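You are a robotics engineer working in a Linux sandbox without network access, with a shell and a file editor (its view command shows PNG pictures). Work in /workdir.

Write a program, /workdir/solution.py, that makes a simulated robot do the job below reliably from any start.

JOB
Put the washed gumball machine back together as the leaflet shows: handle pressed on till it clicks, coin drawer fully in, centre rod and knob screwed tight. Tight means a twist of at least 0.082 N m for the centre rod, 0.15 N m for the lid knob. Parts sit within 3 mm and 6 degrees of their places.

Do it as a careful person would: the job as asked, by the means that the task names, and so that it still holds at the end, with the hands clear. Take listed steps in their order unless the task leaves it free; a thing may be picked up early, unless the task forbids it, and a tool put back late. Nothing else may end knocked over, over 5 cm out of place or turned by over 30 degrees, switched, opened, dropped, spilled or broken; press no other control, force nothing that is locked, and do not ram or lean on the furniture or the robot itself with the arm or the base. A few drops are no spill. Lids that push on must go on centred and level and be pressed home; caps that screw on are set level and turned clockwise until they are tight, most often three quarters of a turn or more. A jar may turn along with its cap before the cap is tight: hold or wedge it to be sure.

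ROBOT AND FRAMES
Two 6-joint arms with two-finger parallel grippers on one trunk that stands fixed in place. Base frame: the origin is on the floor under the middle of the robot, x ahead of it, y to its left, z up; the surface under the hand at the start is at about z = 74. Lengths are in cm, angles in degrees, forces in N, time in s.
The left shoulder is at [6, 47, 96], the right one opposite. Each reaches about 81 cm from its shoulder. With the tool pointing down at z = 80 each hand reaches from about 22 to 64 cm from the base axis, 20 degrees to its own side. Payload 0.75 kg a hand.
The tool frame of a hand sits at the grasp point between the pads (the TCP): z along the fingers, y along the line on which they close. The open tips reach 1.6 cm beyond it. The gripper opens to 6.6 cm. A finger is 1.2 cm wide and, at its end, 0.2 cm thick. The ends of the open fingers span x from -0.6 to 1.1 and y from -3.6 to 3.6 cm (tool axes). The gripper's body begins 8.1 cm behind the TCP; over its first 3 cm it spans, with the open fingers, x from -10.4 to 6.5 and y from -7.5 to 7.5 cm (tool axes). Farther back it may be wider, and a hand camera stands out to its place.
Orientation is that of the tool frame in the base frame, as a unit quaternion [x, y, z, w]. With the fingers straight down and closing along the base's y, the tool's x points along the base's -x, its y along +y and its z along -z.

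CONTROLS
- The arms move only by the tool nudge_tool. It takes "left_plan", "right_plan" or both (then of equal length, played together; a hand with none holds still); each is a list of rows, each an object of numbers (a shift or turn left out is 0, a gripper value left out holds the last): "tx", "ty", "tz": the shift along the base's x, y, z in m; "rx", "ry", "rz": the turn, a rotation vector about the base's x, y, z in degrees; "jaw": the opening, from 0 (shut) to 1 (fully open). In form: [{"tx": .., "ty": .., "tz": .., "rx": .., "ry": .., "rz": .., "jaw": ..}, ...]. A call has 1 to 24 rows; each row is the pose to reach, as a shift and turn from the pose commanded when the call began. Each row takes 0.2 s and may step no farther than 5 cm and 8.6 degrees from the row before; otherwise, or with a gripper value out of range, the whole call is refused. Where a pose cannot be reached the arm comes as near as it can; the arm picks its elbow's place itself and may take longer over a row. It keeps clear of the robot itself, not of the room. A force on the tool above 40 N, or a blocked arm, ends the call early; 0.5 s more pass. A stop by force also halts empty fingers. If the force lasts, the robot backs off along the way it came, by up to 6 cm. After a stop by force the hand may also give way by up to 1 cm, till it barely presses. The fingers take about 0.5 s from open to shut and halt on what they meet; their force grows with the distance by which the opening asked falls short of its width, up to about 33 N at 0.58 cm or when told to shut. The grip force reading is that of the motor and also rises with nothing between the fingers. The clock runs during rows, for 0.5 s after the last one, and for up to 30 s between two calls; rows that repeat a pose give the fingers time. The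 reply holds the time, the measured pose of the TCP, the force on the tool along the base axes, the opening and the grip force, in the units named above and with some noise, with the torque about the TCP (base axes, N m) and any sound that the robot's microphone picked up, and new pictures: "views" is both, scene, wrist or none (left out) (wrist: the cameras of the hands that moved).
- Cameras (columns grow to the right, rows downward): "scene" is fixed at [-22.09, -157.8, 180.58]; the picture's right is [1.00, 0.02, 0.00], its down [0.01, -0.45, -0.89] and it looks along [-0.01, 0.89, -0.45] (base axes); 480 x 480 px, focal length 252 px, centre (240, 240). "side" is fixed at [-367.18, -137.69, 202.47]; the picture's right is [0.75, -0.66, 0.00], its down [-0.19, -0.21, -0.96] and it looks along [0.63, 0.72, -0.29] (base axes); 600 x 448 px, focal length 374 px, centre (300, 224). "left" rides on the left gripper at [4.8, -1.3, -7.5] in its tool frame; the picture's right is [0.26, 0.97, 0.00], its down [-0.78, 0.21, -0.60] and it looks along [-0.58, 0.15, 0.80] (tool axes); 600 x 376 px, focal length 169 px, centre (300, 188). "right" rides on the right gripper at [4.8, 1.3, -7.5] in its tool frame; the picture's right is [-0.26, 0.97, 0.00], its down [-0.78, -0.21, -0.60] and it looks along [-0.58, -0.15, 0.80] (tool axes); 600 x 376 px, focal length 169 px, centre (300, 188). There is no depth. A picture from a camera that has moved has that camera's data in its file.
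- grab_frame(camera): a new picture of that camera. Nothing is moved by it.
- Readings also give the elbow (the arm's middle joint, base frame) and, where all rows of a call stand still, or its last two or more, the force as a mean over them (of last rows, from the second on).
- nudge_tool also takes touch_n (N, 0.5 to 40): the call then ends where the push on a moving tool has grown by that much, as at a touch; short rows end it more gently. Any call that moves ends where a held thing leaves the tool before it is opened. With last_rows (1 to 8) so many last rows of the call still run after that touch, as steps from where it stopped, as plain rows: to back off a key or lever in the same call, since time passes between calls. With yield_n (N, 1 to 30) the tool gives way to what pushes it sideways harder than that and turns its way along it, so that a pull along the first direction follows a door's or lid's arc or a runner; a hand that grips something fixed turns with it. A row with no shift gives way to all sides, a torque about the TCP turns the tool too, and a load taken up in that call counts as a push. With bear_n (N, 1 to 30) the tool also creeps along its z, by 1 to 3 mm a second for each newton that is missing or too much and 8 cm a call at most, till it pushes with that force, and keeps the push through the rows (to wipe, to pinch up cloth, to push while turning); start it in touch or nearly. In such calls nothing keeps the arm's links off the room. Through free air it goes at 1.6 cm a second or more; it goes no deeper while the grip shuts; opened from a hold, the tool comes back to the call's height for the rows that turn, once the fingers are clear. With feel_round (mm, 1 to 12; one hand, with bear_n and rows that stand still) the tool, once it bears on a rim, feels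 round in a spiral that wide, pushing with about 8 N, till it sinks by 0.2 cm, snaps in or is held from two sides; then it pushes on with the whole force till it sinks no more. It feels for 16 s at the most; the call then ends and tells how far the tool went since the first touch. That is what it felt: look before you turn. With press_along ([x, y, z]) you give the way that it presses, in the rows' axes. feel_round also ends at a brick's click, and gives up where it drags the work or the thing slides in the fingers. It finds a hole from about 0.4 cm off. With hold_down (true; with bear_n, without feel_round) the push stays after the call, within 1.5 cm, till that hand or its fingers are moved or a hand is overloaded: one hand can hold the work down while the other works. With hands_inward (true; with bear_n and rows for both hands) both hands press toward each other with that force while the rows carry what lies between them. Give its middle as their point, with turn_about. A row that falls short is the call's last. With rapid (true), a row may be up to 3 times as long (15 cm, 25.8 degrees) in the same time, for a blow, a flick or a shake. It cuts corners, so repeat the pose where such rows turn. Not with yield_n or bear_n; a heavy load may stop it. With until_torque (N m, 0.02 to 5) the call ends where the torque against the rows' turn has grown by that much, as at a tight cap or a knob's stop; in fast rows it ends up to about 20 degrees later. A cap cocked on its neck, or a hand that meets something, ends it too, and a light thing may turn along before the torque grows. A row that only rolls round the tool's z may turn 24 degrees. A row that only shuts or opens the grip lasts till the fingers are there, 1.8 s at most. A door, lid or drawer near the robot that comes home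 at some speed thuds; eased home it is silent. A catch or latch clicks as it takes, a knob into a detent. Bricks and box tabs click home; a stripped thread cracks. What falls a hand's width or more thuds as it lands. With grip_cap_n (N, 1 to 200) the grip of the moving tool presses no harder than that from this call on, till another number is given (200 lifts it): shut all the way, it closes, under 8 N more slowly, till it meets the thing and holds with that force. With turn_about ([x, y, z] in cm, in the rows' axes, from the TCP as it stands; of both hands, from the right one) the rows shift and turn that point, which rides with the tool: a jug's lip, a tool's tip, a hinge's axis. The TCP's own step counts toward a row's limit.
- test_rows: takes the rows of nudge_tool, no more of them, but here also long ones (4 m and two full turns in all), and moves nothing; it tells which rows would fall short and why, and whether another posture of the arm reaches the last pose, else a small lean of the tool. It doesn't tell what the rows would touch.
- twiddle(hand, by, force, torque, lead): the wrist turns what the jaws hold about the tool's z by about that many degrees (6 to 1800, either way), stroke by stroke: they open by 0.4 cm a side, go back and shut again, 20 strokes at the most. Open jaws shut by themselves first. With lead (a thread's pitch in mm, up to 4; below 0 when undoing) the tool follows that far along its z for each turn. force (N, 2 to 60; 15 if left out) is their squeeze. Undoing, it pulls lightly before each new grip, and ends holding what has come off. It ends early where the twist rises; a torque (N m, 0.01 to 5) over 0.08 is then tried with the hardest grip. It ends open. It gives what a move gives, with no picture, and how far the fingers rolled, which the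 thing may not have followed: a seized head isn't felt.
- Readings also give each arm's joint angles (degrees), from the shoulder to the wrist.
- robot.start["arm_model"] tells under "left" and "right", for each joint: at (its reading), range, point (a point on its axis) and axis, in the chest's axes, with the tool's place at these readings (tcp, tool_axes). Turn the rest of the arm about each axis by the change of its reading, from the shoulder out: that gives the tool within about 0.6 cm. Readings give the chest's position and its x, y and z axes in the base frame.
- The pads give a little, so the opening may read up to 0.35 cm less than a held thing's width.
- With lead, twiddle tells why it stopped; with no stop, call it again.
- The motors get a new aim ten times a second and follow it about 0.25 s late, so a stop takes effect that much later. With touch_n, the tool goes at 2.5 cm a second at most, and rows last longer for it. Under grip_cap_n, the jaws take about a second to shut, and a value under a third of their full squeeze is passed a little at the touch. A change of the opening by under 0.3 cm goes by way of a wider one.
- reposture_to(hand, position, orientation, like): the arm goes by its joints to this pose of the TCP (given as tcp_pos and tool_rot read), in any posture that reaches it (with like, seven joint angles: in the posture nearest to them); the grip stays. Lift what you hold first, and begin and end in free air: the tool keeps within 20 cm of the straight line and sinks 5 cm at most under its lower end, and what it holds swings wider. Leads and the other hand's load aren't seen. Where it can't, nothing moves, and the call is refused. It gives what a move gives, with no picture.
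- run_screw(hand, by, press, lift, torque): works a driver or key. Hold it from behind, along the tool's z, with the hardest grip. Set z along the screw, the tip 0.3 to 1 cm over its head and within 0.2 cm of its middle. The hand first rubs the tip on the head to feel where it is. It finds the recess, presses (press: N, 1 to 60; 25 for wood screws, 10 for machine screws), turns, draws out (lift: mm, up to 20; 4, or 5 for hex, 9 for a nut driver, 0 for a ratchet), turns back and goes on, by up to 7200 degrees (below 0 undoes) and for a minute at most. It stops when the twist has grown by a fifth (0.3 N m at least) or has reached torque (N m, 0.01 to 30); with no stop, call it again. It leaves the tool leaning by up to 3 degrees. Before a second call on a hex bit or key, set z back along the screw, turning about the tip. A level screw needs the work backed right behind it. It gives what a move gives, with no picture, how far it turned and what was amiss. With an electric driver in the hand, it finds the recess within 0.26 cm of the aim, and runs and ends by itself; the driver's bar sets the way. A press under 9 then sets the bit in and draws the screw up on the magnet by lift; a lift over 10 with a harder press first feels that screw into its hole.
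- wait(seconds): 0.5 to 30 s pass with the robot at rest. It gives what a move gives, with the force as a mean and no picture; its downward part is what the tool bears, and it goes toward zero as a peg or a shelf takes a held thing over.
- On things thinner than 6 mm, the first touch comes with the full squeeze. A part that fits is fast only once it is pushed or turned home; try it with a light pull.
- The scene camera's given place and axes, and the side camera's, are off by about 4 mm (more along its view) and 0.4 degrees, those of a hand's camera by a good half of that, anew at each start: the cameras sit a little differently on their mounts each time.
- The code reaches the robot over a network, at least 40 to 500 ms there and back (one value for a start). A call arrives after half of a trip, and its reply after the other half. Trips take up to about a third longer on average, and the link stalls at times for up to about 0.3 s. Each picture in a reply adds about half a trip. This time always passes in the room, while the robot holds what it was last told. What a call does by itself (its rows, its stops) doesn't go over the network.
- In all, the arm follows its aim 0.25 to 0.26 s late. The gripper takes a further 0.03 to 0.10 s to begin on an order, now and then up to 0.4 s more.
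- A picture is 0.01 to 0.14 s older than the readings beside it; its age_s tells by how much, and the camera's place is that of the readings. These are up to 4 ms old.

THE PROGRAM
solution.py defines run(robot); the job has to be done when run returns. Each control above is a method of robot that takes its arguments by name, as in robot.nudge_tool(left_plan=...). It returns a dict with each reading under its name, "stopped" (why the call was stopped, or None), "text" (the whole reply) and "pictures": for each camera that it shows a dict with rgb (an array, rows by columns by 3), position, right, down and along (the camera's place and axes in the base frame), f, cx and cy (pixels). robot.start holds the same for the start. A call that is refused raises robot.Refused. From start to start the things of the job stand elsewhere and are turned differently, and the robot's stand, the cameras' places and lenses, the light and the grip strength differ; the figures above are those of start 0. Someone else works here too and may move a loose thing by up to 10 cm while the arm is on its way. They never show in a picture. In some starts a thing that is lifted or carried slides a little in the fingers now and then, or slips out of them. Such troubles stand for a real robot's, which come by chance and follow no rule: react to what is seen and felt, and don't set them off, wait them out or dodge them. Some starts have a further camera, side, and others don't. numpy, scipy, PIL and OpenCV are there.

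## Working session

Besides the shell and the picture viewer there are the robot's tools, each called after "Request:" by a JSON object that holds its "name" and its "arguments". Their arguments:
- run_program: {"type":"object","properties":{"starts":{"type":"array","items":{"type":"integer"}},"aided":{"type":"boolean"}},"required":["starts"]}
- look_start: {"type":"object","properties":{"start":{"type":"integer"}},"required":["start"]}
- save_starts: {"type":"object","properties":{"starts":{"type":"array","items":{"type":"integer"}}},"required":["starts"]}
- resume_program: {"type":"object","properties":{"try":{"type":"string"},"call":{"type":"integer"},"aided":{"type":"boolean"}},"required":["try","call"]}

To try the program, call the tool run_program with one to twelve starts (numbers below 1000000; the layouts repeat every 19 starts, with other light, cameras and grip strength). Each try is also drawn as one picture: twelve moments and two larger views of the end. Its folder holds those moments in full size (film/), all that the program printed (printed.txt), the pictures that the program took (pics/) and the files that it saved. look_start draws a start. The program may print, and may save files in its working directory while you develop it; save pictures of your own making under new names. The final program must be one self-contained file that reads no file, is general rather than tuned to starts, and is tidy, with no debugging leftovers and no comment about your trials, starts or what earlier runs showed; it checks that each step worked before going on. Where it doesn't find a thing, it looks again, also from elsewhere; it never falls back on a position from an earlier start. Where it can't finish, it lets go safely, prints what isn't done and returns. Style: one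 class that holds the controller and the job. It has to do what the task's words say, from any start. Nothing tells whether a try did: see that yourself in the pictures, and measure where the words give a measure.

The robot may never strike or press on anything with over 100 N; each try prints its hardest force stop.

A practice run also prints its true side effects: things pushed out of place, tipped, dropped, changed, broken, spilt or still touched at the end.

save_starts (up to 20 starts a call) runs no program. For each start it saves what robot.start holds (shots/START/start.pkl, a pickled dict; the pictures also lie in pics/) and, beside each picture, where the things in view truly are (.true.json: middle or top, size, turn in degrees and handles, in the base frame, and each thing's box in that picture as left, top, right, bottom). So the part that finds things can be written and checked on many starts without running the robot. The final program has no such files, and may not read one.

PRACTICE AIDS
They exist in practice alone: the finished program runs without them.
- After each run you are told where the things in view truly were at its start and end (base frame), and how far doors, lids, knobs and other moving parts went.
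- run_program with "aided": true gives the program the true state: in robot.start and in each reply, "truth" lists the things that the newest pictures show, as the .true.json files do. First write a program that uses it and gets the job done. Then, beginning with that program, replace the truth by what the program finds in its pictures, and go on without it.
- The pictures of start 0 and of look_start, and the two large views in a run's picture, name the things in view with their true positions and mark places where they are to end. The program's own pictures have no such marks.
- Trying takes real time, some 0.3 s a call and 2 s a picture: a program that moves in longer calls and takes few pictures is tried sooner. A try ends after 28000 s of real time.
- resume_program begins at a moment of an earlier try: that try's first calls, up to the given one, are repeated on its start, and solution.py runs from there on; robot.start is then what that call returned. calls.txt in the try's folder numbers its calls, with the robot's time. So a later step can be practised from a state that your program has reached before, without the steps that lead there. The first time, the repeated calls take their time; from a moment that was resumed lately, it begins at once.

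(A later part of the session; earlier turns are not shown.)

```bash
cd /workdir; cat src/d_arm.py src/e_vision.py src/f_holds.py
```

```text
# ---------------------------------------------------------------- the arms

SIDES = {'right': 1, 'left': -1}
UPPER_ARM, FOREARM, HAND, BEND = 30.585, 30.0, 19.97, 11.23
LOWEST, HIGHEST = np.array([-175, -104, 2, -175, -105, -175.]), np.array([175, 70, 178, 175, 126, 175.])
PLAY = np.array([0.17, 0.55, 0.42, 0.17, 0.22, 0.17])  # how far a joint's aim must lead before friction lets it go
DROOP = np.array([0, -0.17, -0.09, -0.7, -0.45, 0])  # how far it must lead for each N m of the arm's weight
DRAG = np.array([0, 0.075, 0, 0, 0, 0])  # how that weight adds to the play
GIVE = np.array([0.31, 0.31, 0.31, 0.75, 0.75, 3.8])  # how far a joint yields to each N m
OPEN = 6.6
PINCH = np.array([0.35, 0, 1.0])  # where the fingertips hold a thing, in the tool's frame


def shoulder(side):
    return np.array([6, -47 * SIDES[side], 96.])


def links(side, q):
    """Poses of the upper arm, forearm, wrist and tool."""
    s, q = SIDES[side], np.moveaxis(q, -1, 0)
    upper = pose(shoulder(side)) @ spin(Z, s * q[0]) @ spin(Y, q[1] + BEND)
    fore = upper @ shift(z=UPPER_ARM) @ spin(Y, q[2] - BEND)
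    wrist = fore @ shift(z=FOREARM) @ spin(Z, s * q[3]) @ spin(Y, q[4])
    return upper, fore, wrist, wrist @ shift(z=HAND) @ spin(Z, s * q[5])


def tool_at(side, q):
    return links(side, q)[3]


def postures(side, tool):
    """The two sets of joint angles that reach a tool pose (wrist bent either way); NaN where out of reach."""
    s, w = SIDES[side], carry(tool, -HAND * Z) - shoulder(side)
    d = np.where(norm(w) < UPPER_ARM + FOREARM, np.maximum(norm(w), 2), np.nan)
    swing, drop = np.degrees(np.arctan2(w[..., 1], w[..., 0])), angle_between(w, Z)
    up, down = (np.degrees(np.arccos((a * a + d * d - b * b) / (2 * a * d)))
                for a, b in ((UPPER_ARM, FOREARM), (FOREARM, UPPER_ARM)))
    m = inverse(spin(Z, swing) @ spin(Y, drop + down)) @ tool
    return np.stack([np.stack([s * swing, drop - up - BEND, up + down + BEND,
                               s * np.degrees(np.arctan2(f * m[..., 1, 2], f * m[..., 0, 2])),
                               f * np.degrees(np.arccos(np.clip(m[..., 2, 2], -1, 1))),
                               s * np.degrees(np.arctan2(f * m[..., 2, 1], -f * m[..., 2, 0]))], -1) for f in (1, -1)])


def posture_near(side, tool, q):
    both = postures(side, tool)
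    both = q + wrap(both - q)
    first = np.abs(both[0] - q).sum(-1) < np.abs(both[1] - q).sum(-1)
    return np.where(first[..., None], both[0], both[1])


def leeway(q):
    """How far the joints are from their limits, a stretched elbow and a straight wrist; negative if out of reach."""
    room = np.minimum(np.minimum(q - LOWEST, HIGHEST - q).min(-1), np.minimum(q[..., 2] - 22, np.abs(q[..., 4]) - 10))
    return np.nan_to_num(room, nan=-99)


def gravity_loads(side, q):
    """Rough torque of the arm's own weight on each joint (N m)."""
    upper, fore, wrist, _ = links(side, q)
    masses = [(0.8, carry(upper, 20 * Z)), (0.8, carry(fore, 15 * Z)), (0.9, carry(wrist, 8 * Z))]
    loads = np.zeros(np.shape(q))
    for joint, frame, axis, first in ((1, upper, 1, 0), (2, fore, 1, 1), (3, fore, 2, 2), (4, wrist, 1, 2)):
        lever = sum(mass * (middle - frame[..., :3, 3]) for mass, middle in masses[first:])
        loads[..., joint] = 0.0981 * dot(np.cross(lever, -Z), frame[..., :3, axis])
    return loads * [1, 1, 1, SIDES[side], 1, 1]


def lead_for(side, q, force):
    """By how much the joints' aim must lead for the tool to push with this force (N)."""
    tools = tool_at(side, q + np.r_[np.zeros((1, 6)), np.eye(6)] * 0.01)
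    return GIVE * ((tools[1:, :3, 3] - tools[0, :3, 3]) @ force) / np.radians(1)


def true_angles(side, errors, q):
    """Joint angles corrected for the offsets of their readings and for their sag."""
    return q + errors[..., :6] + errors[..., 6:12] * gravity_loads(side, q)


def read_angles(side, state):
    """The joint readings, refined with the more finely given places of tool and elbow."""
    given = np.delete(state[side + '_joint angles'], 2).astype(float)
    tool = pose(state[side + '_tcp_pos'], Rotation.from_quat(state[side + '_tool_rot']).as_matrix())
    q = given + np.r_[np.zeros((1, 6)), np.eye(6)] * 0.01
    _, fore, _, tools = links(side, q)
    misfit = np.c_[step_between(tool, tools) / np.repeat([0.01, 0.05], 3),
                   (fore[:, :3, 3] - state[side + '_elbow']) / 0.03, (q - given) / 0.04]
    return given - 0.01 * np.linalg.lstsq((misfit[1:] - misfit[0]).T, misfit[0], rcond=None)[0]


def hand_balls(side, gap):
    """Balls (x, y, z, radius) that cover the hand; the first six are the fingers' ends."""
    finger = [(0.37, 0.2, 1.1, 0.45), (0.3, 0.4, 0, 0.75), (0.15, 0.8, -1.8, 1.25), (0, 1.3, -4, 1.9), (0.6, 1.6, -6.2, 2.4)]
    balls = [(x, s * (gap / 2 + y), z, r) for x, y, z, r in finger for s in (1, -1)]
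    balls += [(0, y, -9.9, 2.2) for y in (-5.8, -3, 0, 3, 5.8)] + [(4.7, 1.3 * SIDES[side], -8.8, 1.9)]
    balls += [(x, y, -12, 2.9) for x in (-4, -7.8) for y in (-1.7, 1.7)]
    return np.array(balls + [(0, 0, -13.5, 4), (0, 0, -19, 4.2)])


def arm_balls(side, q, hand):
    """Middles and radii of the balls that cover hand and arm."""
    upper, fore, _, tool = links(side, q)
    middles = [carry(tool, hand[:, :3]), carry(fore, np.outer([0, 7, 14, 20, 25], Z)), carry(upper, np.outer([10, 20], Z))]
    return np.concatenate(middles, -2), np.r_[hand[:, 3], 5.5, 4.5, 4, 4, 4, 5.5, 5.5]


def distance_to(block, points):
    d = np.abs(points - block.middle) - block.half + (block.radius, block.radius, 0)
    flat = norm(np.maximum(d[..., :2], 0)) + np.minimum(d[..., :2].max(-1), 0) - block.radius
    return np.hypot(np.maximum(flat, 0), np.maximum(d[..., 2], 0)) + np.minimum(np.maximum(flat, d[..., 2]), 0)


def balls_of(blocks, size=1.2):
    """Balls that cover some blocks."""
    balls = []
    for b in blocks:
        r = min(b.half.min() + 0.15, size)
        room = np.maximum(b.half - r + 0.1, 0)
        points = np.transpose(grid(*[np.linspace(-v, v, int(np.ceil(v / 1.6)) + 1) for v in room]))
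        if b.radius:
            points[:, :2] *= np.minimum(1, room[0] / np.maximum(norm(points[:, :2]), 1e-6))[:, None]
        outermost = (np.abs(points) > room - 0.01)[:, room > 0.5].any(1) | (norm(points[:, :2]) > room[0] - 0.01)
        balls.append(np.c_[points[outermost] + b.middle, np.full(outermost.sum(), r)])
    return np.concatenate(balls)


def balls_are_fine(balls):
    return np.r_[balls[:, 3] < 1.3, np.zeros(7, bool)]


TOP_HEAVY = ('body', 'globe', 'rod', 'ring', 'wheel', 'baffle', 'lid')


# ---------------------------------------------------------------- pictures

def finger_shape(gap):
    """Edges of the fingers, by which a camera finds how it sits on its hand."""
    def at(s, x, z, out=0.0):
        return x, s * (gap / 2 + 0.005 + 0.097 * (1.56 - z) + out), z
    return join(*[shape for s in (1, -1) for shape in (
        lines([at(s, -2.072, -4), at(s, -0.086, 1.56), at(s, 0.829, 1.56)], -s * Y),
        lines([at(s, 0.829, 1.56, 0.407), at(s, 1.591, -2, 1.446)], X),
        lines([at(s, -1.074, -4), at(s, 0.286, -0.197)], -s * Y),
        lines([at(s, 1.034, -4), at(s, 0.697, -2.289)], -s * Y))])


FINGER_HULLS = (
    [(-0.09, 0, 1.56), (0.83, 0, 1.56), (0.83, 0.42, 1.56), (-2.1, 0.55, -4), (1.93, 0.55, -4), (1.6, 1.82, -2), (1.6, 2.3, -4)],
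    [(x, y, z) for x, z in ((1.7, -3.5), (2.45, -4.2), (2.9, -5), (3.05, -5.7), (2.9, -6.4), (-1, -4)) for y in (0.6, 2.25)],
    [(x, y, z) for x, z in ((-2.1, -3.9), (2.6, -6.3), (1.5, -8), (-2.6, -7.5)) for y in (0.5, 2.3)])


def given_pose(picture):
    return pose(picture['position'], Rotation.from_matrix(np.c_[picture['right'], picture['down'], picture['along']]).as_matrix())


def pixels(view, points):
    return points[..., :2] / np.maximum(points[..., 2:], 0.2) * view.focal + view.centre


def rays(view, uv):
    return np.concatenate([(uv - view.centre) / view.focal, np.ones(np.shape(uv)[:-1] + (1,))], -1)


def finger_mask(view, mount, gap):
    mask = np.zeros(view.image.shape[:2], np.uint8)
    for s, hull in product((1, -1), FINGER_HULLS):
        uv = pixels(view, carry(inverse(mount), (np.array(hull) + Y * gap / 2) * (1, s, 1)))
        cv2.fillConvexPoly(mask, cv2.convexHull(np.round(uv).astype(np.int32)), 1)
    mask[-28:] = 1
    mask = cv2.dilate(mask, cv2.getStructuringElement(cv2.MORPH_ELLIPSE, (7, 7)))
    return cv2.copyMakeBorder(mask[2:-2, 2:-2], 2, 2, 2, 2, cv2.BORDER_CONSTANT, value=1)


def look_up(image, uv, kind=cv2.INTER_LINEAR):
    """The image's values at any array of pixel places."""
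    flat = uv.reshape(-1, uv.shape[-2], 2).astype(np.float32)
    out = cv2.remap(image, flat, None, kind, borderMode=cv2.BORDER_REPLICATE)
    return out.reshape(uv.shape[:-1] + image.shape[2:])


def crowding(uv, normal, length):
    """How many model edges run through the picture at each edge point; together they count as one."""
    pairs = cKDTree(uv).query_pairs(7, output_type='ndarray')
    i, j = np.r_[pairs, pairs[:, ::-1]].T
    apart, reach = uv[i] - uv[j], np.clip(length[j], 1, 7)
    share = np.maximum(1 - np.abs(dot(apart, normal[j, ::-1] * (-1, 1))) / reach, 0) * np.minimum(length[j], 1)
    share *= np.exp(-0.5 * (dot(apart, normal[j]) / 1.2) ** 2) * dot(normal[i], normal[j]) ** 2
    return np.maximum(np.minimum(length, 1) + np.bincount(i, share, len(uv)), 1)


def edges_in(view, model, seen, blockers=NO_FACES):
    """The model's edge points that show when it has pose seen in the camera's frame."""
    p, t, out, facing = outline(model, inverse(seen)[:3, 3])
    points = carry(seen, p)
    uv = pixels(view, points)
    show = np.flatnonzero(facing & (points[:, 2] > 1) & (look_up(view.mask, uv, cv2.INTER_NEAREST) == 0))
    faces = np.concatenate([carry(seen, model['faces']), blockers])
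    show = show[~hidden(points[show], faces, 0.06 + 2.2 * np.maximum(model['rounding'][show], 0))]
    p, points, uv = p[show], points[show], uv[show]
    along = (pixels(view, points + 0.01 * t[show] @ seen[:3, :3].T) - uv) / 0.01
    normal = unit(along)[:, ::-1] * (-1, 1)
    pull = (np.c_[normal, -dot(normal, points[:, :2]) / points[:, 2]] * view.focal / points[:, 2:]) @ seen[:3, :3]
    sign = np.where(dot(pull, out[show]) < 0, -1, 1)[:, None]
    length = norm(along) * model['spacing'][show]
    return SimpleNamespace(uv=uv, normal=normal * sign, slope=np.c_[pull, np.radians(np.cross(p, pull))] * sign,
                           weight=np.minimum(length / 4, 1) / crowding(uv, normal, length), contrast=model['contrast'],
                           share=len(show) / max(facing.sum(), 1))


def contrast_across(view, edges, offsets, width):
    """How fast the colour changes along each edge point's normal."""
    line = edges.uv[:, None] + offsets[:, None] * edges.normal[:, None]
    along = edges.normal[:, None, ::-1] * (-1, 1)
    colours = np.mean([look_up(view.image, line + k * along, cv2.INTER_CUBIC) for k in np.linspace(-width, width, 4)], 0)
    change = norm(np.gradient(colours, offsets, axis=1)) / 1.73 / edges.contrast
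    return change * (look_up(view.mask, line, cv2.INTER_NEAREST) == 0)


def nearest_edges(view, edges, reach):
    """For each edge point, how far along its normal the picture has an edge, and how clear that is."""
    offsets = np.arange(-reach - 3, reach + 3.01, 0.5)
    change = contrast_across(view, edges, offsets, 1.5)
    peak = (change >= cv2.dilate(change, np.ones((1, 3)))) & (change > 0.45 * cv2.dilate(change, np.ones((1, 9))))
    peak &= np.abs(offsets) <= reach + 0.5
    best = (peak * change / (change + 2) * np.exp(-0.5 * (offsets / (0.6 * reach)) ** 2)).argmax(1).clip(1, len(offsets) - 2)
    a, b, c = (change[np.arange(len(best)), best + k] for k in (-1, 0, 1))
    found = peak[np.arange(len(best)), best] & (a > 0) & (c > 0)
    return offsets[best] + found * 0.25 * (a - c) / np.minimum(a - 2 * b + c, -1e-6), found * b ** 2 / (b ** 2 + 1)


def rough_fit(view, model, seen, doubt, blockers):
    """Searches the whole range of doubt (a covariance) for the poses whose edges lie best on the picture's."""
    edges = edges_in(view, model, seen, blockers)
    if len(edges.uv) < 12:
        return [seen]
    values, vectors = np.linalg.eigh(doubt)
    root = vectors * np.sqrt(np.maximum(values, 0))
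    keep = np.linspace(0, len(edges.uv) - 1, min(len(edges.uv), 220)).astype(int)
    slope, weight = (edges.slope @ root)[keep], edges.weight[keep] / edges.weight[keep].sum()
    scatter = np.percentile(norm(slope), 80)
    if scatter < 1:
        return [seen]
    reach = int(np.clip(3.5 * scatter, 6, 70))
    change = contrast_across(view, edges, np.arange(-reach, reach + 1.), 2.5)[keep]
    change = change ** 2 / (change ** 2 + 4)
    change -= 0.7 * cv2.blur(change, (13, 1))
    random = np.random.default_rng(0)
    tries = random.normal(size=(5000, 6)) * 1.2
    for blur in [b for b in (6, 4, 2.7, 1.8) if b < scatter / 2.5] + [1.2, 0.8, 0.6]:
        soft = cv2.GaussianBlur(cv2.dilate(change, np.ones((1, 2 * int(blur) + 1))), (0, 0), sigmaX=blur, sigmaY=0.01)
        soft[:, [0, -1]] = 0
        at = np.clip(np.rint(tries @ slope.T).astype(int) + reach, 0, 2 * reach)
        best = tries[np.argsort(0.004 * dot(tries, tries) - soft[np.arange(len(keep)), at] @ weight)[:80]]
        nearby = np.linalg.cholesky(np.linalg.inv((slope.T * weight) @ slope / (0.45 * blur) ** 2 + 8 * np.eye(6)))
        tries = np.r_[best, np.repeat(best, 25, 0) + random.normal(size=(2000, 6)) @ nearby.T]
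    rivals = [b for b in best if np.sqrt(((slope @ (b - best[0])) ** 2) @ weight) > 2]
    return [moved(seen, root @ b) for b in [best[0]] + rivals[:1]]


def judged(view, model, seen, blockers, penalty=0):
    """How well a pose agrees with the picture. Worth is the share of its edges that fit, less a penalty; evidence is
    their amount beyond chance, by which poses are compared."""
    edges = edges_in(view, model, seen, blockers)
    weight, worth = edges.weight.sum(), -1
    if weight > 5:
        miss, clear = nearest_edges(view, edges, 1.5)
        worth = (clear * np.exp(-0.5 * (miss / 0.7) ** 2)) @ edges.weight / weight - penalty
    return SimpleNamespace(seen=seen, worth=worth, weight=weight, evidence=(worth - 0.3) * max(weight, 5), share=edges.share,
                           knowledge=np.zeros((6, 6)))


def convincing(found):
    return found.worth > 0.33 + 0.6 / np.sqrt(found.weight + 1)


def fine_fit(view, model, seen, expected, doubt, blockers):
    """Pulls the pose onto the nearest edges; also gives what the picture tells of it (knowledge)."""
    prior, knowledge = np.linalg.inv(doubt + spread(0.002, 0.01)), np.zeros((6, 6))
    for reach in (5, 3.5, 2.5, 2, 1.5):
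        edges = edges_in(view, model, seen, blockers)
        if edges.weight.sum() < 5:
            break
        miss, clear = nearest_edges(view, edges, reach)
        weight = edges.weight * clear / (1 + (miss / (0.35 * reach)) ** 2)
        weight *= 1 / 0.35 ** 2 / np.sqrt(1 + edges.weight.sum() / 20)
        knowledge = (edges.slope.T * weight) @ edges.slope
        seen = moved(seen, np.linalg.solve(knowledge + prior, edges.slope.T @ (weight * miss) + prior @ step_between(seen, expected)))
    away = step_between(expected, seen)
    found = judged(view, model, seen, blockers, 0.004 * away @ prior @ away)
    found.knowledge = knowledge
    return found


def fit(view, model, expected, doubt, blockers=NO_FACES):
    """The model's pose in the camera's frame, given where it is expected and the doubt of that."""
    starts = rough_fit(view, model, expected, doubt, blockers)
    if np.abs(step_between(expected, starts[0]) / np.repeat([0.3, 2], 3)).max() > 1:
        starts += rough_fit(view, model, starts[0], doubt * 0.1, blockers)[:1]
    if starts[0] is not expected:
        starts.append(expected)
    return max((fine_fit(view, model, s, expected, doubt, blockers) for s in starts), key=lambda found: found.evidence)


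# ---------------------------------------------------------------- how the parts are held and put in

ROUND = np.arange(0, 360, 20)
CENTRED = np.array([0.08, 0, 0.8])  # a pinch on the wrist's axis, for what is screwed
LEANS = np.array([-40, -25, -10, 0, 10, 20, 30, 40, 47, 54])


def grasps(contact, width, azimuths, leans=LEANS, about=(0,), best=5, spare=1.8, final=True, pinch=PINCH):
    """Grasps in a part's frame. The fingertips meet at contact and close along y turned by the azimuth; the hand
    leans away from its camera's side; about repeats all that round the part's axis. Only final grasps can fit the part."""
    about, azimuth, lean = grid(about, azimuths, leans)
    found = np.recarray(len(lean), [('tool', float, (4, 4)), ('cost', float), ('width', float), ('opening', float), ('final', bool),
                                    ('pinch', float, 3)])
    found.tool = spin(Z, about) @ pose(contact) @ spin(Z, azimuth) @ spin(Y, 180 + lean) @ pose(-pinch)
    found.cost, found.width, found.opening, found.final = ((lean - best) / 25) ** 2, width, width + spare, final
    found.pinch = pinch
    return found


GRASPS = {name: np.concatenate(families).view(np.recarray) for name, families in dict(
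    body=[grasps((0, 5.15, 7.2), 0.7, [0, 180], about=[0, 90, 180, 270], spare=2.3)],
    drawer=[grasps((3.2, 0, 1.45), 1.12, [0], [25, 30, 35, 40, 45], best=38),
            grasps((0.5, 0, 1.4), 3.96, [0, 180], final=False),
            grasps((-3.9, 0, 1.6), 0.3, [90, 270], LEANS[1:-2], final=False)],
    chute=[grasps((0, -0.1, 1.4), 3.1, [270], [25, 30, 35, 40, 45], best=35),
           grasps((0, -0.2, 1.5), 3.1, [270], LEANS[3:], final=False), grasps((0, -0.2, 1.5), 3.1, [90], LEANS[:4], final=False),
           grasps((0, 1.31, 1.9), 5, [90, 270], spare=1.6, final=False), grasps((0, 1.31, 3), 0.38, [0, 180], final=False)],
    plate=[grasps((0, 1.66, 1.25), 3, [90], [30, 35, 40, 45], best=42),
           grasps((0, 1.66, 1.25), 3, [90, 270], final=False), grasps((0, 1.66, 1.3), 1.33, [0, 180], spare=1.3, final=False)],
    handle=[grasps((0, 0, 1.75), 3.8, [90], [25, 30, 35, 40, 45], about=[0, 180], best=36),
            grasps((0, 0, 1.75), 3.8, [90, 270], final=False), grasps((0, 0, 1.85), 1.08, [0, 180], final=False)],
    wheel=[grasps((0, 0, 1.75), 2.78, ROUND)],
    baffle=[grasps((0, 0, 1.1), 2.26, ROUND)],
    rod=[grasps((0, 0, 10), 1.21, np.arange(30, 390, 60), [0], pinch=CENTRED)],
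    ring=[grasps((0, 4.85, 1.2), 1.3, [0, 180], about=ROUND, spare=1.6)],
    globe=[grasps((0, 3.85, 9.75), 0.3, [0, 180], about=ROUND, spare=2.2)],
    lid=[grasps((0, 0, 1.95), 2.64, ROUND)],
    knob=[grasps((0, 0, 1.0), 2.56, ROUND, [0], pinch=CENTRED), grasps((0, 0, 0.9), 2.56, ROUND, final=False)]).items()}


def stage(out, aside=(0, 0, 0), tilt=(0, 0, 0), within=(0.05, 0.05, 0.05)):
    """A pose on the way in: how far the nose is before the entry, its offset and tilt, and its tolerance (body's axes)."""
    return SimpleNamespace(out=out, aside=np.array(aside), tilt=np.array(tilt), within=np.array(within))


def entry(way, depth, play, nose=(0, 0, 0), stages=None, guide='body'):
    """From its seat a part comes out along way (body's frame) and is free after depth. Its nose (own frame) goes in first,
    with about this play, by these stages; guide is the part that it has to be lined up with."""
    stages = stages or [stage(0.17, within=0.05 + 0.07 * np.abs(way)), stage(-0.45)]
    return SimpleNamespace(way=way, depth=depth, play=np.array(play), nose=nose, stages=stages, guide=guide)


DOWN_THE_FACE = [stage(0.75, (0, -0.25, 0), within=(0.2, 0.15, 0.3)), stage(0.25, (0, -0.25, 0), within=(0.15, 0.15, 0.12)),
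                 stage(0.2, (0, 0.1, 0), within=(0.04, 0.17, 0.12)), stage(-0.4, (0, 0.1, 0))]
CORNER_FIRST = [stage(0.2, (0, -0.2, -0.22), (0, -9, 4.5), (0.15, 0.1, 0.1)), stage(-0.2, (0, -0.2, -0.22), (0, -9, 4.5), (0.1, 0.2, 0.2)),
                stage(-0.2, (0, 0.25, 0.3), (0, -9, 4.5), (0.15, 0.25, 0.3)), stage(-0.85, (0, 0.25, 0.3), (0, -7, 3))]
ENTRIES = dict(
    drawer=entry(X, 5.71, (0, 0.1, 0.1), (-4.05, 1.98, 2.19), CORNER_FIRST),
    chute=entry(Z, 8, (0.12, 0, 0), (0, 1.5, 0), DOWN_THE_FACE),
    plate=entry(Z, 4.6, (0.12, 0, 0), (0, -2.4, 0), DOWN_THE_FACE),
    handle=entry(-Y, 0.9, (0.07, 0, 0.07), guide='plate'),
    wheel=entry(Z, 2.8, (0.12, 0.12, 0)), baffle=entry(Z, 0.8, (0.1, 0.1, 0)), rod=entry(Z, 2.1, (0.12, 0.12, 0)),
    ring=entry(Z, 13.4, (0.1, 0.1, 0)), globe=entry(Z, 12.5, (0.1, 0.1, 0)),
    lid=entry(Z, 3, (0.1, 0.1, 0), guide='rod'), knob=entry(Z, 0.7, (0.1, 0.1, 0), guide='rod'))


def seats(name):
    """The part's seat in each of the turns that come to the same."""
    return PARTS[name].seat @ spin(Z, np.arange(0, 360, PARTS[name].period or 20))
```

```bash
cd /workdir; cat src/g_core.py
```

```text
# ---------------------------------------------------------------- the controller and the job

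ARM_DOUBT = np.r_[1.5, 1.5, 1.5, 3, 3, 3, 0, 0.05, 0.3, 0.5, 0.5, 0, 0.04, 0.04, 0.06, 0.2, 0.2, 0.2] + 1e-4
READING_NOISE = spread(0.04, 0.15)
# Doubts of a held part's pose: as just gripped, at rest, after sliding and after swivelling in the pinch.
GRIPPED, STILL = spread(0.08, 0.04, 0.08, 0.8, 1.5, 0.8), spread(0.06, 0.01, 0.06, 0.1, 1.2, 0.1)
SLID, SWUNG = spread(0.3, 0.02, 0.3, 0.4, 2.5, 0.4), spread(0.08, 0.02, 0.08, 0.3, 3.5, 0.3)
SIDE_PARTS = ('drawer', 'chute', 'plate', 'handle')
TIGHT = dict(rod=0.082, knob=0.15)  # N m
SWEEP = 9  # how far the machine reaches from its axis
PARKED = np.array([5, -35, 105, 0, 90, 0.])


class Assembler:
    """Finds the parts, calibrates the arms on them, and assembles the machine. A step that fails raises RuntimeError."""

    def __init__(self, robot):
        self.robot = robot
        self.random = np.random.default_rng(1)
        self.arms = {side: SimpleNamespace(side=side, errors=slice(18 * k, 18 * k + 18), held=None, friction=np.c_[np.zeros(6), PLAY],
                                           friction_doubt=np.diag([0.25, 0.1]) * PLAY[:, None, None] ** 2)
                     for k, side in enumerate(SIDES)}
        self.clicks = 0
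        self.take_readings(robot.start)
        self.guess = np.r_[np.zeros(36), TABLE]
        self.guess_doubt = np.r_[ARM_DOUBT, ARM_DOUBT, 0.3]
        self.estimate, self.covariance = self.guess.copy(), np.diag(self.guess_doubt ** 2)
        self.sightings, self.spots, self.fitted, self.ignored = [], {}, [], []
        self.machine = PARTS['body'].model
        for arm in self.arms.values():
            arm.aim, arm.aim_known = arm.read, False
            self.find_mount(arm, robot.start['pictures'][arm.side])

    # ------------------------------------------------------------ readings and plain moves

    def take_readings(self, reply):
        self.reply = reply
        self.clicks += any(word in reply['text'].partition('heard:')[2].split('\n')[0] for word in ('snap', 'click'))
        for side, arm in self.arms.items():
            arm.read, arm.gap = read_angles(side, reply), reply[side + '_finger_gap']

    def angles(self, arm, read=None):
        return true_angles(arm.side, self.estimate[arm.errors], arm.read if read is None else read)

    def readings_for(self, arm, q):
        return q - (self.angles(arm, q) - q)

    def tool(self, arm):
        return tool_at(arm.side, self.angles(arm))

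    def other(self, arm):
        return next(a for a in self.arms.values() if a is not arm)

    def command(self, control, arm, **arguments):
        """Calls a control that moves the arm by itself, after which its aim is known only roughly."""
        self.take_readings(getattr(self.robot, control)(**arguments))
        arm.aim, arm.aim_known = arm.read, False
        if arm.held and ('left the tool' in (self.reply['stopped'] or '') or arm.gap < arm.held_gap - 0.8):
            name, arm.held = arm.held, None
            self.new_spot(name, self.tool(arm) @ arm.hold, (3, 3, 40))
            raise RuntimeError('the %s slipped out of the fingers' % PARTS[name].title)

    def send(self, arm, aims, gap=None, turn_limit=8.3, **options):
        """Rows that aim the joints at these readings. Tells whether they ran to their end."""
        corners = np.r_[[arm.aim], aims]
        poses = tool_at(arm.side, corners)
        steps = step_between(poses[:-1], poses[1:])
        pieces = np.maximum(norm(steps[:, :3]) / 4.8, norm(steps[:, 3:]) / turn_limit).astype(int) + 1
        aims = np.concatenate([np.linspace(a, b, n + 1)[1:] for a, b, n in zip(corners, aims, pieces)])
        for rows in np.array_split(aims, -(-len(aims) // 24)):
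            origin, poses = tool_at(arm.side, arm.aim), tool_at(arm.side, rows)
            steps = np.c_[(poses[:, :3, 3] - origin[:3, 3]) / 100, rotvec(poses @ inverse(origin))]
            plan = [dict(zip(('tx', 'ty', 'tz', 'rx', 'ry', 'rz'), step.tolist())) for step in steps]
            if gap is not None:
                plan[0]['jaw'], gap = float(np.clip(gap / OPEN, 0, 1)), None
            known = arm.aim_known
            self.command('nudge_tool', arm, **{arm.side + '_plan': plan}, **options)
            if self.reply['stopped']:
                return False
            arm.aim, arm.aim_known = rows[-1], known
        return True

    def slack(self, arm, q):
        """By how much the joints' aim must differ from their readings for the arm to bear only itself."""
        return arm.friction[:, 0] + DROOP * gravity_loads(arm.side, q)

    def follow(self, arm, path, gap=None, free=True, force=(0, 0, 0)):
        """Moves through rows of joint angles, each aim leading by the friction that the joint has to overcome."""
        readings, way, ways = self.readings_for(arm, path), np.zeros(6), []
        steps = np.diff(np.r_[[arm.read], readings], axis=0)
        for step, ahead in zip(steps, np.cumsum(steps[::-1], 0)[::-1]):
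            way = np.where(np.abs(step) + np.abs(ahead) > 0.03, np.sign(step), way)
            ways.append(way)
        play = arm.friction[:, 1] + DRAG * np.abs(gravity_loads(arm.side, readings))
        push = lead_for(arm.side, readings[-1], force)
        aims = readings + self.slack(arm, readings) + np.array(ways) * play
        rest = readings[-1] + self.slack(arm, readings[-1]) + push
        aims = np.r_[aims, aims[-1] + np.outer([0.33, 0.67, 1], push)] if push.any() else aims
        done = self.send(arm, np.r_[aims, aims[-1:], aims[-1:], [rest]], gap)
        if done and free:
            self.learn_friction(arm, way, readings[-1] - arm.read, np.abs(steps).sum(0))
        return done

    def learn_friction(self, arm, way, shortfall, distance):
        """Kalman step for the middle and half width of each joint's dead band."""
        doubt = arm.friction_doubt + np.diag([1, 0.3]) * (PLAY ** 2 * (0.01 + 0.08 * min(distance.max() / 20, 1)))[:, None, None]
        slope = np.stack([np.abs(way), way], 1)
        cross = (doubt @ slope[..., None])[..., 0]
        gain = cross / (dot(slope, cross) + 0.13 ** 2 + (0.1 * min(distance.max() / 10, 1)) ** 2)[:, None]
        arm.friction += gain * np.clip(shortfall, -0.6, 0.6)[:, None]
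        arm.friction[:, 1] = np.clip(arm.friction[:, 1], 0.2 * PLAY, 2 * PLAY)
        arm.friction_doubt = doubt - gain[:, :, None] * cross[:, None]

    def paced(self, arm, corners, pace):
        """Rows along a line through joint space, at most pace cm apart, that start and end gently."""
        part = np.linspace(0, 1, 41)[1:, None]
        q = np.concatenate([corners[:1]] + [a + part * (b - a) for a, b in zip(corners, corners[1:])])
        tools = tool_at(arm.side, q)
        steps = step_between(tools[:-1], tools[1:])
        rows = np.max([norm(steps[:, :3]) / pace, norm(steps[:, 3:]) / min(2 * pace, 6.5),
                       np.abs(np.diff(q, axis=0)).max(1) / 8], 0)
        rows = np.r_[0, np.cumsum(rows + 1e-9)]
        count = int(np.ceil(rows[-1])) + 2 * (rows[-1] > 1.5)
        speed = np.minimum(np.minimum(np.arange(1, count + 1), np.arange(count, 0, -1)) / 3, 1)
        at = np.cumsum(speed) / speed.sum() * rows[-1]
        return np.stack([np.interp(at, rows, joint) for joint in q.T], 1)

    def line(self, arm, start, end, q=None):
        """Joint angles along a straight line of the tool."""
        step = step_between(start, end)
        count = int(max(norm(step[:3]) / 2, norm(step[3:]) / 6)) + 2
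        path = [self.angles(arm) if q is None else q]
        for tool in moved(start, np.linspace(0, 1, count)[:, None] * step):
            path.append(posture_near(arm.side, tool, path[-1]))
        return np.array(path[1:])

    def slide(self, arm, tool, pace=1.5, gap=None, free=True, force=(0, 0, 0)):
        """Moves the tool along a straight line, and then pushes with the force."""
        path = self.line(arm, self.tool(arm), tool)
        if leeway(path).min() < -9:
            raise RuntimeError('a short move lies out of reach')
        self.follow(arm, self.paced(arm, path, pace), gap, free, force)

    def settle(self, arm, tool, point=PINCH, within=0.05, axes=np.eye(3), tries=7, free=True):
        """Corrects the tool's pose till a point of it (tool frame) lies within the given distances along the axes."""
        weights = np.eye(6) / 0.7
        weights[:3, :3] = tool[:3, :3].T @ axes / within
        for _ in range(tries):
            q = self.angles(arm)
            miss = step_between(tool_at(arm.side, q + np.r_[np.zeros((1, 6)), np.eye(6)]) @ pose(point), tool @ pose(point)) @ weights
            if norm(miss[0, :3]) < 1 and norm(miss[0, 3:]) < 1.3:
                break
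            slope, effort = (miss[0] - miss[1:]).T, np.diag([0.1, 0.3, 0.3, 0.3, 0.3, 0.3])
            for stiff in (1e4, 0):
                step = np.linalg.solve(slope.T @ slope + effort + np.diag([0, stiff, 0, 0, 0, 0]), slope.T @ miss[0])
                if norm((miss[0] - slope @ step)[3:]) < 0.9:
                    break
            step = np.where(np.abs(step) < 0.025, 0, step)
            self.follow(arm, self.paced(arm, np.array([q, q + step]), 0.5), free=free)

    def roll(self, arm, angle, turn_limit=23, **options):
        """Turns the hand clockwise about its own axis, by the last joint alone."""
        return self.send(arm, np.tile(arm.aim + (0, 0, 0, 0, 0, SIDES[arm.side] * angle), (3, 1)), None, turn_limit, **options)

    def grip(self, arm, gap, force=200):
        """Opens or shuts the fingers without moving the arm."""
        self.send(arm, np.tile(arm.aim, (3, 1)), gap, grip_cap_n=force)

    # ------------------------------------------------------------ calibration
    # The unknowns are each arm's errors, the table's height and the spots (x, y, heading) where parts were seen.

    def new_spot(self, name, place, doubt=(2, 2, 30), lie=None):
        """From now on the part counts as lying about at this pose; earlier sightings stay with its old spot."""
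        if lie is None:
            lie = self.spots[name].lie if name in self.spots else np.eye(4)
        flat = place @ inverse(lie)
        values = [flat[0, 3], flat[1, 3], heading(flat)]
        self.spots[name] = SimpleNamespace(at=len(self.estimate) + np.arange(3), lie=lie)
        self.guess, self.estimate = np.r_[self.guess, values], np.r_[self.estimate, values]
        self.guess_doubt = np.r_[self.guess_doubt, doubt]
        self.covariance = np.pad(self.covariance, (0, 3))
        self.covariance[-3:, -3:] = np.diag(np.square(doubt))

    def where(self, name):
        if name in self.fitted:
            return self.where('body') @ PARTS[name].seat
        x, y, angle = self.estimate[self.spots[name].at]
        return shift(x, y, self.estimate[36]) @ spin(Z, angle) @ self.spots[name].lie

    def camera(self, view):
        arm = self.arms[view.side]
        return moved(tool_at(arm.side, self.angles(arm, view.read)) @ arm.mount, self.estimate[arm.errors][12:])

    def mount(self, arm):
        return moved(arm.mount, self.estimate[arm.errors][12:])

    def expected(self, arm, read, at, lie):
        """Poses of spots in the camera's frame, their slopes by the unknowns that matter, and those unknowns."""
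        unknowns = np.c_[np.tile(np.r_[arm.errors, 36], (len(at), 1)), at]
        v = self.estimate[unknowns] + np.r_[np.zeros((1, 22)), np.eye(22)][:, None] * 0.01
        camera = moved(tool_at(arm.side, true_angles(arm.side, v, read)) @ arm.mount, v[..., 12:18])
        seen = inverse(camera) @ shift(v[..., 19], v[..., 20], v[..., 18]) @ spin(Z, v[..., 21]) @ lie
        return seen[0], np.moveaxis(step_between(seen[0], seen[1:]), 0, -1) / 0.01, unknowns

    def foresee(self, arm, read, name):
        """Where a part should show in the camera's frame at these readings, and the doubt of that."""
        spot = self.spots[name]
        seen, slope, unknowns = self.expected(arm, read, np.tile(spot.at, (len(read), 1)), spot.lie)
        return seen, slope @ self.covariance[np.ix_(unknowns[0], unknowns[0])] @ np.swapaxes(slope, 1, 2)

    def record(self, view, name, found):
        noise = seen_from(found.seen, READING_NOISE)
        knowledge = found.knowledge @ np.linalg.inv(np.eye(6) + noise @ found.knowledge)
        self.sightings.append(SimpleNamespace(side=view.side, read=view.read, spot=self.spots[name], seen=found.seen,
                                              knowledge=(knowledge + knowledge.T) / 2))
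        for _ in range(3):
            self.improve_estimate()

    def improve_estimate(self):
        """One robust Gauss-Newton step over all sightings."""
        normal = np.diag(self.guess_doubt ** -2.0)
        pull = normal @ (self.guess - self.estimate)
        for arm in self.arms.values():
            own = [s for s in self.sightings if s.side == arm.side]
            if not own:
                continue
            seen, slopes, unknowns = self.expected(arm, *(np.array(v) for v in zip(*[(s.read, s.spot.at, s.spot.lie) for s in own])))
            misses = step_between(seen, np.array([s.seen for s in own]))
            for s, slope, index, miss in zip(own, slopes, unknowns, misses):
                s.misfit = miss @ s.knowledge @ miss
                weight = s.knowledge / (1 + getattr(s, 'tried', 0) * s.misfit / 25)
                s.tried = 1
                normal[np.ix_(index, index)] += slope.T @ weight @ slope
                pull[index] += slope.T @ weight @ miss
        self.covariance = np.linalg.inv(normal)
        self.estimate = self.estimate + self.covariance @ pull

    # ------------------------------------------------------------ looking

    def view_of(self, arm, picture):
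        return SimpleNamespace(side=arm.side, read=arm.read, focal=picture['f'],
                               centre=np.array([picture['cx'], picture['cy']]) - 0.5,
                               image=cv2.GaussianBlur(picture['rgb'].astype(np.float32), (0, 0), 0.6),
                               mask=np.zeros(picture['rgb'].shape[:2], np.uint8))

    def find_mount(self, arm, picture):
        tool = inverse(given_pose(picture)) @ tool_at(arm.side, arm.read)
        found = fit(self.view_of(arm, picture), sampled(finger_shape(arm.gap), 0.15), tool, seen_from(tool, spread(0.25, 0.2)))
        arm.mount = inverse(found.seen if found.worth > 0.5 else tool)

    def picture(self, arm):
        view = self.view_of(arm, self.robot.grab_frame(camera=arm.side)['pictures'][arm.side])
        view.mask = finger_mask(view, self.mount(arm), arm.gap)
        return view

    def blockers(self, view, name):
        """Triangles, in the camera's frame, of the other parts that may stand in front of this one."""
        arm, back = self.arms[view.side], inverse(self.camera(view))
        faces = [NO_FACES]
        if arm.held not in (None, name):
            faces.append(carry(inverse(self.mount(arm)) @ arm.hold, PARTS[arm.held].model['faces']))
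        target = (inverse(self.mount(arm)) @ arm.hold if arm.held == name else back @ self.where(name))[:3, 3]
        for other in self.lying():
            seen = back @ self.where(other)
            if other != name and norm(np.cross(seen[:3, 3], unit(target))) < 14 and seen[2, 3] < target[2] + 12:
                faces.append(carry(seen, self.model_of(other)['faces']))
        return np.concatenate(faces)

    def model_of(self, name):
        return self.machine if name == 'body' else PARTS[name].model

    def lying(self):
        """The parts that lie on the table."""
        held = [arm.held for arm in self.arms.values()]
        return [name for name in self.spots if name not in held and name not in self.fitted]

    def measure(self, view, name):
        """Fits a part on the table in a picture. Gives its pose as this camera sees it, or None if it is not there."""
        seen, doubt = (v[0] for v in self.foresee(self.arms[view.side], view.read[None], name))
        found = fit(view, self.model_of(name), seen, 2 * (doubt + seen_from(seen, READING_NOISE)), self.blockers(view, name))
        if not convincing(found):
            return None
        self.record(view, name, found)
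        return self.camera(view) @ found.seen

    def fit_held(self, view, hold, doubt):
        """Fits the held part; doubt is the covariance of its pose about the fingertips, in the tool's axes."""
        arm = self.arms[view.side]
        found = fit(view, self.model_of(arm.held), inverse(self.mount(arm)) @ hold, seen_from(pose(-arm.grasp.pinch) @ hold, doubt),
                    self.blockers(view, arm.held))
        found.hold = self.mount(arm) @ found.seen
        return found

    def measure_held(self, view, doubt=None):
        """Checks how the part sits in the hand. Unless a doubt is given, it counts as moved only on clear evidence."""
        arm = self.arms[view.side]
        best = self.fit_held(view, arm.hold, spread(0, 0) if doubt is None else doubt)
        rivals = [(self.fit_held(view, arm.hold, STILL), 0.08)] if doubt is None else []
        if best.worth < 0.75 * arm.clearness:
            swivels = pose(arm.grasp.pinch) @ spin(Y, np.array([-6, 6, -13, 13, -21, 21, -30, 30])) @ pose(-arm.grasp.pinch)
            rivals += [(self.fit_held(view, arm.hold, SLID), 0.13)] + [(self.fit_held(view, s @ arm.hold, SWUNG), 0.16) for s in swivels]
        weight = max(best.weight, 5)
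        best = max([(best, 0)] + rivals, key=lambda rival: rival[0].evidence - rival[1] * weight)[0]
        if best.worth > 0.3:
            arm.hold, arm.clearness = best.hold, max(best.worth, 0.5 * (arm.clearness + best.worth), 0.55)
        return best.worth > 0.3

    # ------------------------------------------------------------ keeping clear

    def obstacles(self, skip=(), close=None, body=None):
        """Poses and blocks of the table, the robot's stand, what stands behind the parts, and the parts.
        With close, the fingers' ends may come near the table and the parts so named; body puts the machine elsewhere."""
        blocks = [(shift(z=self.estimate[36]), solid(200, 200, (-50, 0)), close is not None and 'close'),
                  (np.eye(4), solid((-30, 19), 67, (0, 84)), None), (self.backdrop, solid((0, 60), 100, 60), None)]
        blocks += [(pose(shoulder(side)), disc(8, -15, 6), 'base') for side in SIDES]
        machine = ['body'] + self.fitted if body is not None else []
        return blocks + [(body @ PARTS[name].seat if name in machine else self.where(name), block, name in (close or ()) and 'close')
                         for name in self.lying() + self.fitted if name not in (*skip, *self.ignored) for block in PARTS[name].solids]

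    def balls(self, arm, gap=None):
        """Balls that cover the hand and what it holds, in the tool's frame."""
        balls = hand_balls(arm.side, arm.gap if gap is None else gap)
        if arm.held:
            load = balls_of(PARTS[arm.held].solids)
            balls = np.r_[balls, np.c_[carry(arm.hold, load[:, :3]), load[:, 3]]]
        return balls

    def clearance(self, arm, q, balls, obstacles, alone=False):
        """For each posture, the middles of the arm's balls and how far each is from touching anything."""
        middles, radii = arm_balls(arm.side, q, balls)
        room = np.full(middles.shape[:-1], 30.0)
        low, high = middles.reshape(-1, 3).min(0), middles.reshape(-1, 3).max(0)
        for place, block, kind in obstacles:
            middle = carry(place, block.middle)
            if norm(middle - np.clip(middle, low, high)) < norm(block.half) + 9:
                own = slice(6 * (kind == 'close'), len(balls) if kind == 'base' else None)
                room[..., own] = np.minimum(room[..., own], distance_to(block, carry(inverse(place), middles[..., own, :])))
        if not alone:
            other = self.other(arm)
            theirs, sizes = arm_balls(other.side, self.angles(other), self.balls(other))
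            near = norm(theirs - np.clip(theirs, low, high)) < 16
            if near.any():
                room = np.minimum(room, (norm(middles[..., None, :] - theirs[near]) - sizes[near]).min(-1) - 1)
        return middles, room - radii

    def route(self, arm, goal, balls, care=1.0):
        """Corners of a free path through joint space, found in a road map whose roads are checked as needed."""
        start, obstacles = self.angles(arm), self.obstacles()
        ends, end_room = self.clearance(arm, np.array([start, goal]), balls, obstacles)
        margin = care * np.where(balls_are_fine(balls), 1.8, 2.5)
        lean = angle_between(tool_at(arm.side, np.array([start, goal]))[:, :3, :3] @ arm.hold[:3, 2], Z).max() if arm.held else 0

        def free(q):
            middles, room = self.clearance(arm, q, balls, obstacles)
            needed = np.minimum(margin, (end_room - 0.15 / care + 0.15 * care * norm(middles[:, None] - ends)).min(1))
            upright = arm.held not in TOP_HEAVY or angle_between(tool_at(arm.side, q)[:, :3, :3] @ arm.hold[:3, 2], Z) < lean + 15
            return (room >= needed).all(1) & upright

        tools = tool_at(arm.side, np.array([start, goal]))
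        nodes = [start, goal]
        for part, up, back in product((0, 0.33, 0.67, 1), (0, 3, 7, 12, 18, 26), (0, 7, 15)):
            q = start + part * (goal - start)
            tool = pose(tools[0, :3, 3] + part * (tools[1, :3, 3] - tools[0, :3, 3]), tool_at(arm.side, q)[:3, :3])
            if arm.held in TOP_HEAVY and lean < 20:
                top = tool[:3, :3] @ arm.hold[:3, 2]
                tool[:3, :3] = turn(np.degrees(np.cross(top, Z))) @ tool[:3, :3]
            tool[:3, 3] += up * Z + back * unit((shoulder(arm.side) - tool[:3, 3]) * (1, 1, 0))
            nodes.append(posture_near(arm.side, tool, q))
        for end, back, up in product((0, 1), (2, 5, 9), (0, 3, 8)):
            nodes.append(posture_near(arm.side, shift(z=up) @ tools[end] @ shift(z=-back), nodes[end]))
        part = self.random.random((120, 1))
        nodes = np.r_[nodes, start + part * (goal - start) + self.random.normal((0, -15, 0, 0, 0, 0), (15, 15, 20, 25, 25, 30), (120, 6))]
        nodes = np.r_[nodes[:2], [q for q in nodes[2:] if leeway(q) > 1] or np.zeros((0, 6))]
        nodes = nodes[free(nodes) | (np.arange(len(nodes)) < 2)]
        roads = norm((nodes[:, None] - nodes) * (1, 1, 0.8, 0.4, 0.5, 0.3)) + 6 + 25 * (np.outer(nodes[:, 4], nodes[:, 4]) < 0)
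        checked = set()
        for _ in range(400):
            way, before = [1], dijkstra(roads, indices=0, return_predecessors=True)[1]
            if before[1] < 0:
                break
            while way[-1]:
                way.append(before[way[-1]])
            for a, b in zip(way, way[1:]):
                if (a, b) not in checked:
                    count = int(roads[a, b] / 1.5) + 2
                    if not free(np.linspace(nodes[a], nodes[b], count)[1:-1]).all():
                        roads[a, b] = roads[b, a] = 0
                        break
                    checked.add((a, b))
            else:
                return nodes[way[::-1]]
        if care > 0.4:
            return self.route(arm, goal, balls, care * 0.6)
        raise RuntimeError('no free way for the %s arm' % arm.side)

    def travel(self, arm, goal, gap=None):
        """Takes the arm to a posture by a free path."""
        for _ in range(3):
            if not arm.aim_known:
                self.reposture(arm, self.angles(arm))
            corners = self.route(arm, goal, self.balls(arm, max(arm.gap, gap or 0)))
            flips = np.flatnonzero(corners[1:, 4] * corners[:-1, 4] < 0) + 1
            for k, leg in enumerate(np.split(corners, flips)):
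                if k:
                    self.reposture(arm, leg[0])
                if len(leg) > 1 and not self.follow(arm, self.paced(arm, np.r_[[self.angles(arm)], leg[1:]], 2.5 if arm.held else 3.5), gap):
                    break
            if np.abs(self.angles(arm) - goal).max() < 8:
                return
        raise RuntimeError('the %s arm did not get where it was sent' % arm.side)

    def reposture(self, arm, q):
        """Goes by the joints, which passes the straight wrist and leaves the aim exactly known."""
        aim = self.readings_for(arm, q)
        aim += self.slack(arm, aim)
        tool = tool_at(arm.side, aim)
        try:
            self.command('reposture_to', arm, hand=arm.side, position=tool[:3, 3].tolist(),
                         orientation=Rotation.from_matrix(tool[:3, :3]).as_quat().tolist(), like=np.insert(aim, 2, 0).tolist())
        except self.robot.Refused:
            raise RuntimeError('the %s arm cannot change its posture' % arm.side) from None
        if not self.reply['stopped']:
            arm.aim, arm.aim_known = aim, True

    def park(self, arm):
        if np.abs(self.angles(arm) - PARKED).max() > 8:
            self.travel(arm, PARKED)

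    def effort(self, arm, q):
        """Cost of a posture: the way there, and lack of room for the joints."""
        return (0.02 * norm((q - self.angles(arm)) * (1, 1, 1, 0.6, 0.6, 0.5)) + 3 * np.exp(-np.maximum(leeway(q), 0) / 8)
                + 3 * (q[..., 4] < 0) + 0.00015 * q[..., 3] ** 2)

    def viewpoints(self, arm, target, distances, slopes, azimuths=np.arange(0, 360, 30), margin=2.0):
        """Postures from which the camera has the target in the free part of its picture, and their lines of sight."""
        distance, slope, azimuth, roll = grid(distances, slopes, azimuths, np.arange(0, 360, 30))
        camera = pose(target) @ spin(Z, azimuth) @ spin(Y, 90 + np.array(slope)) @ spin(Z, roll) @ shift(z=-distance)
        tools = camera @ spin(X, -24) @ inverse(self.mount(arm))
        q = postures(arm.side, tools)[0]
        good = np.flatnonzero((leeway(q) > 4) & (tools[:, 2, 2] < -0.2))
        if len(good):
            good = good[self.clearance(arm, q[good], self.balls(arm), self.obstacles())[1].min(1) > margin]
        return q[good], camera[good, :3, 3]
```

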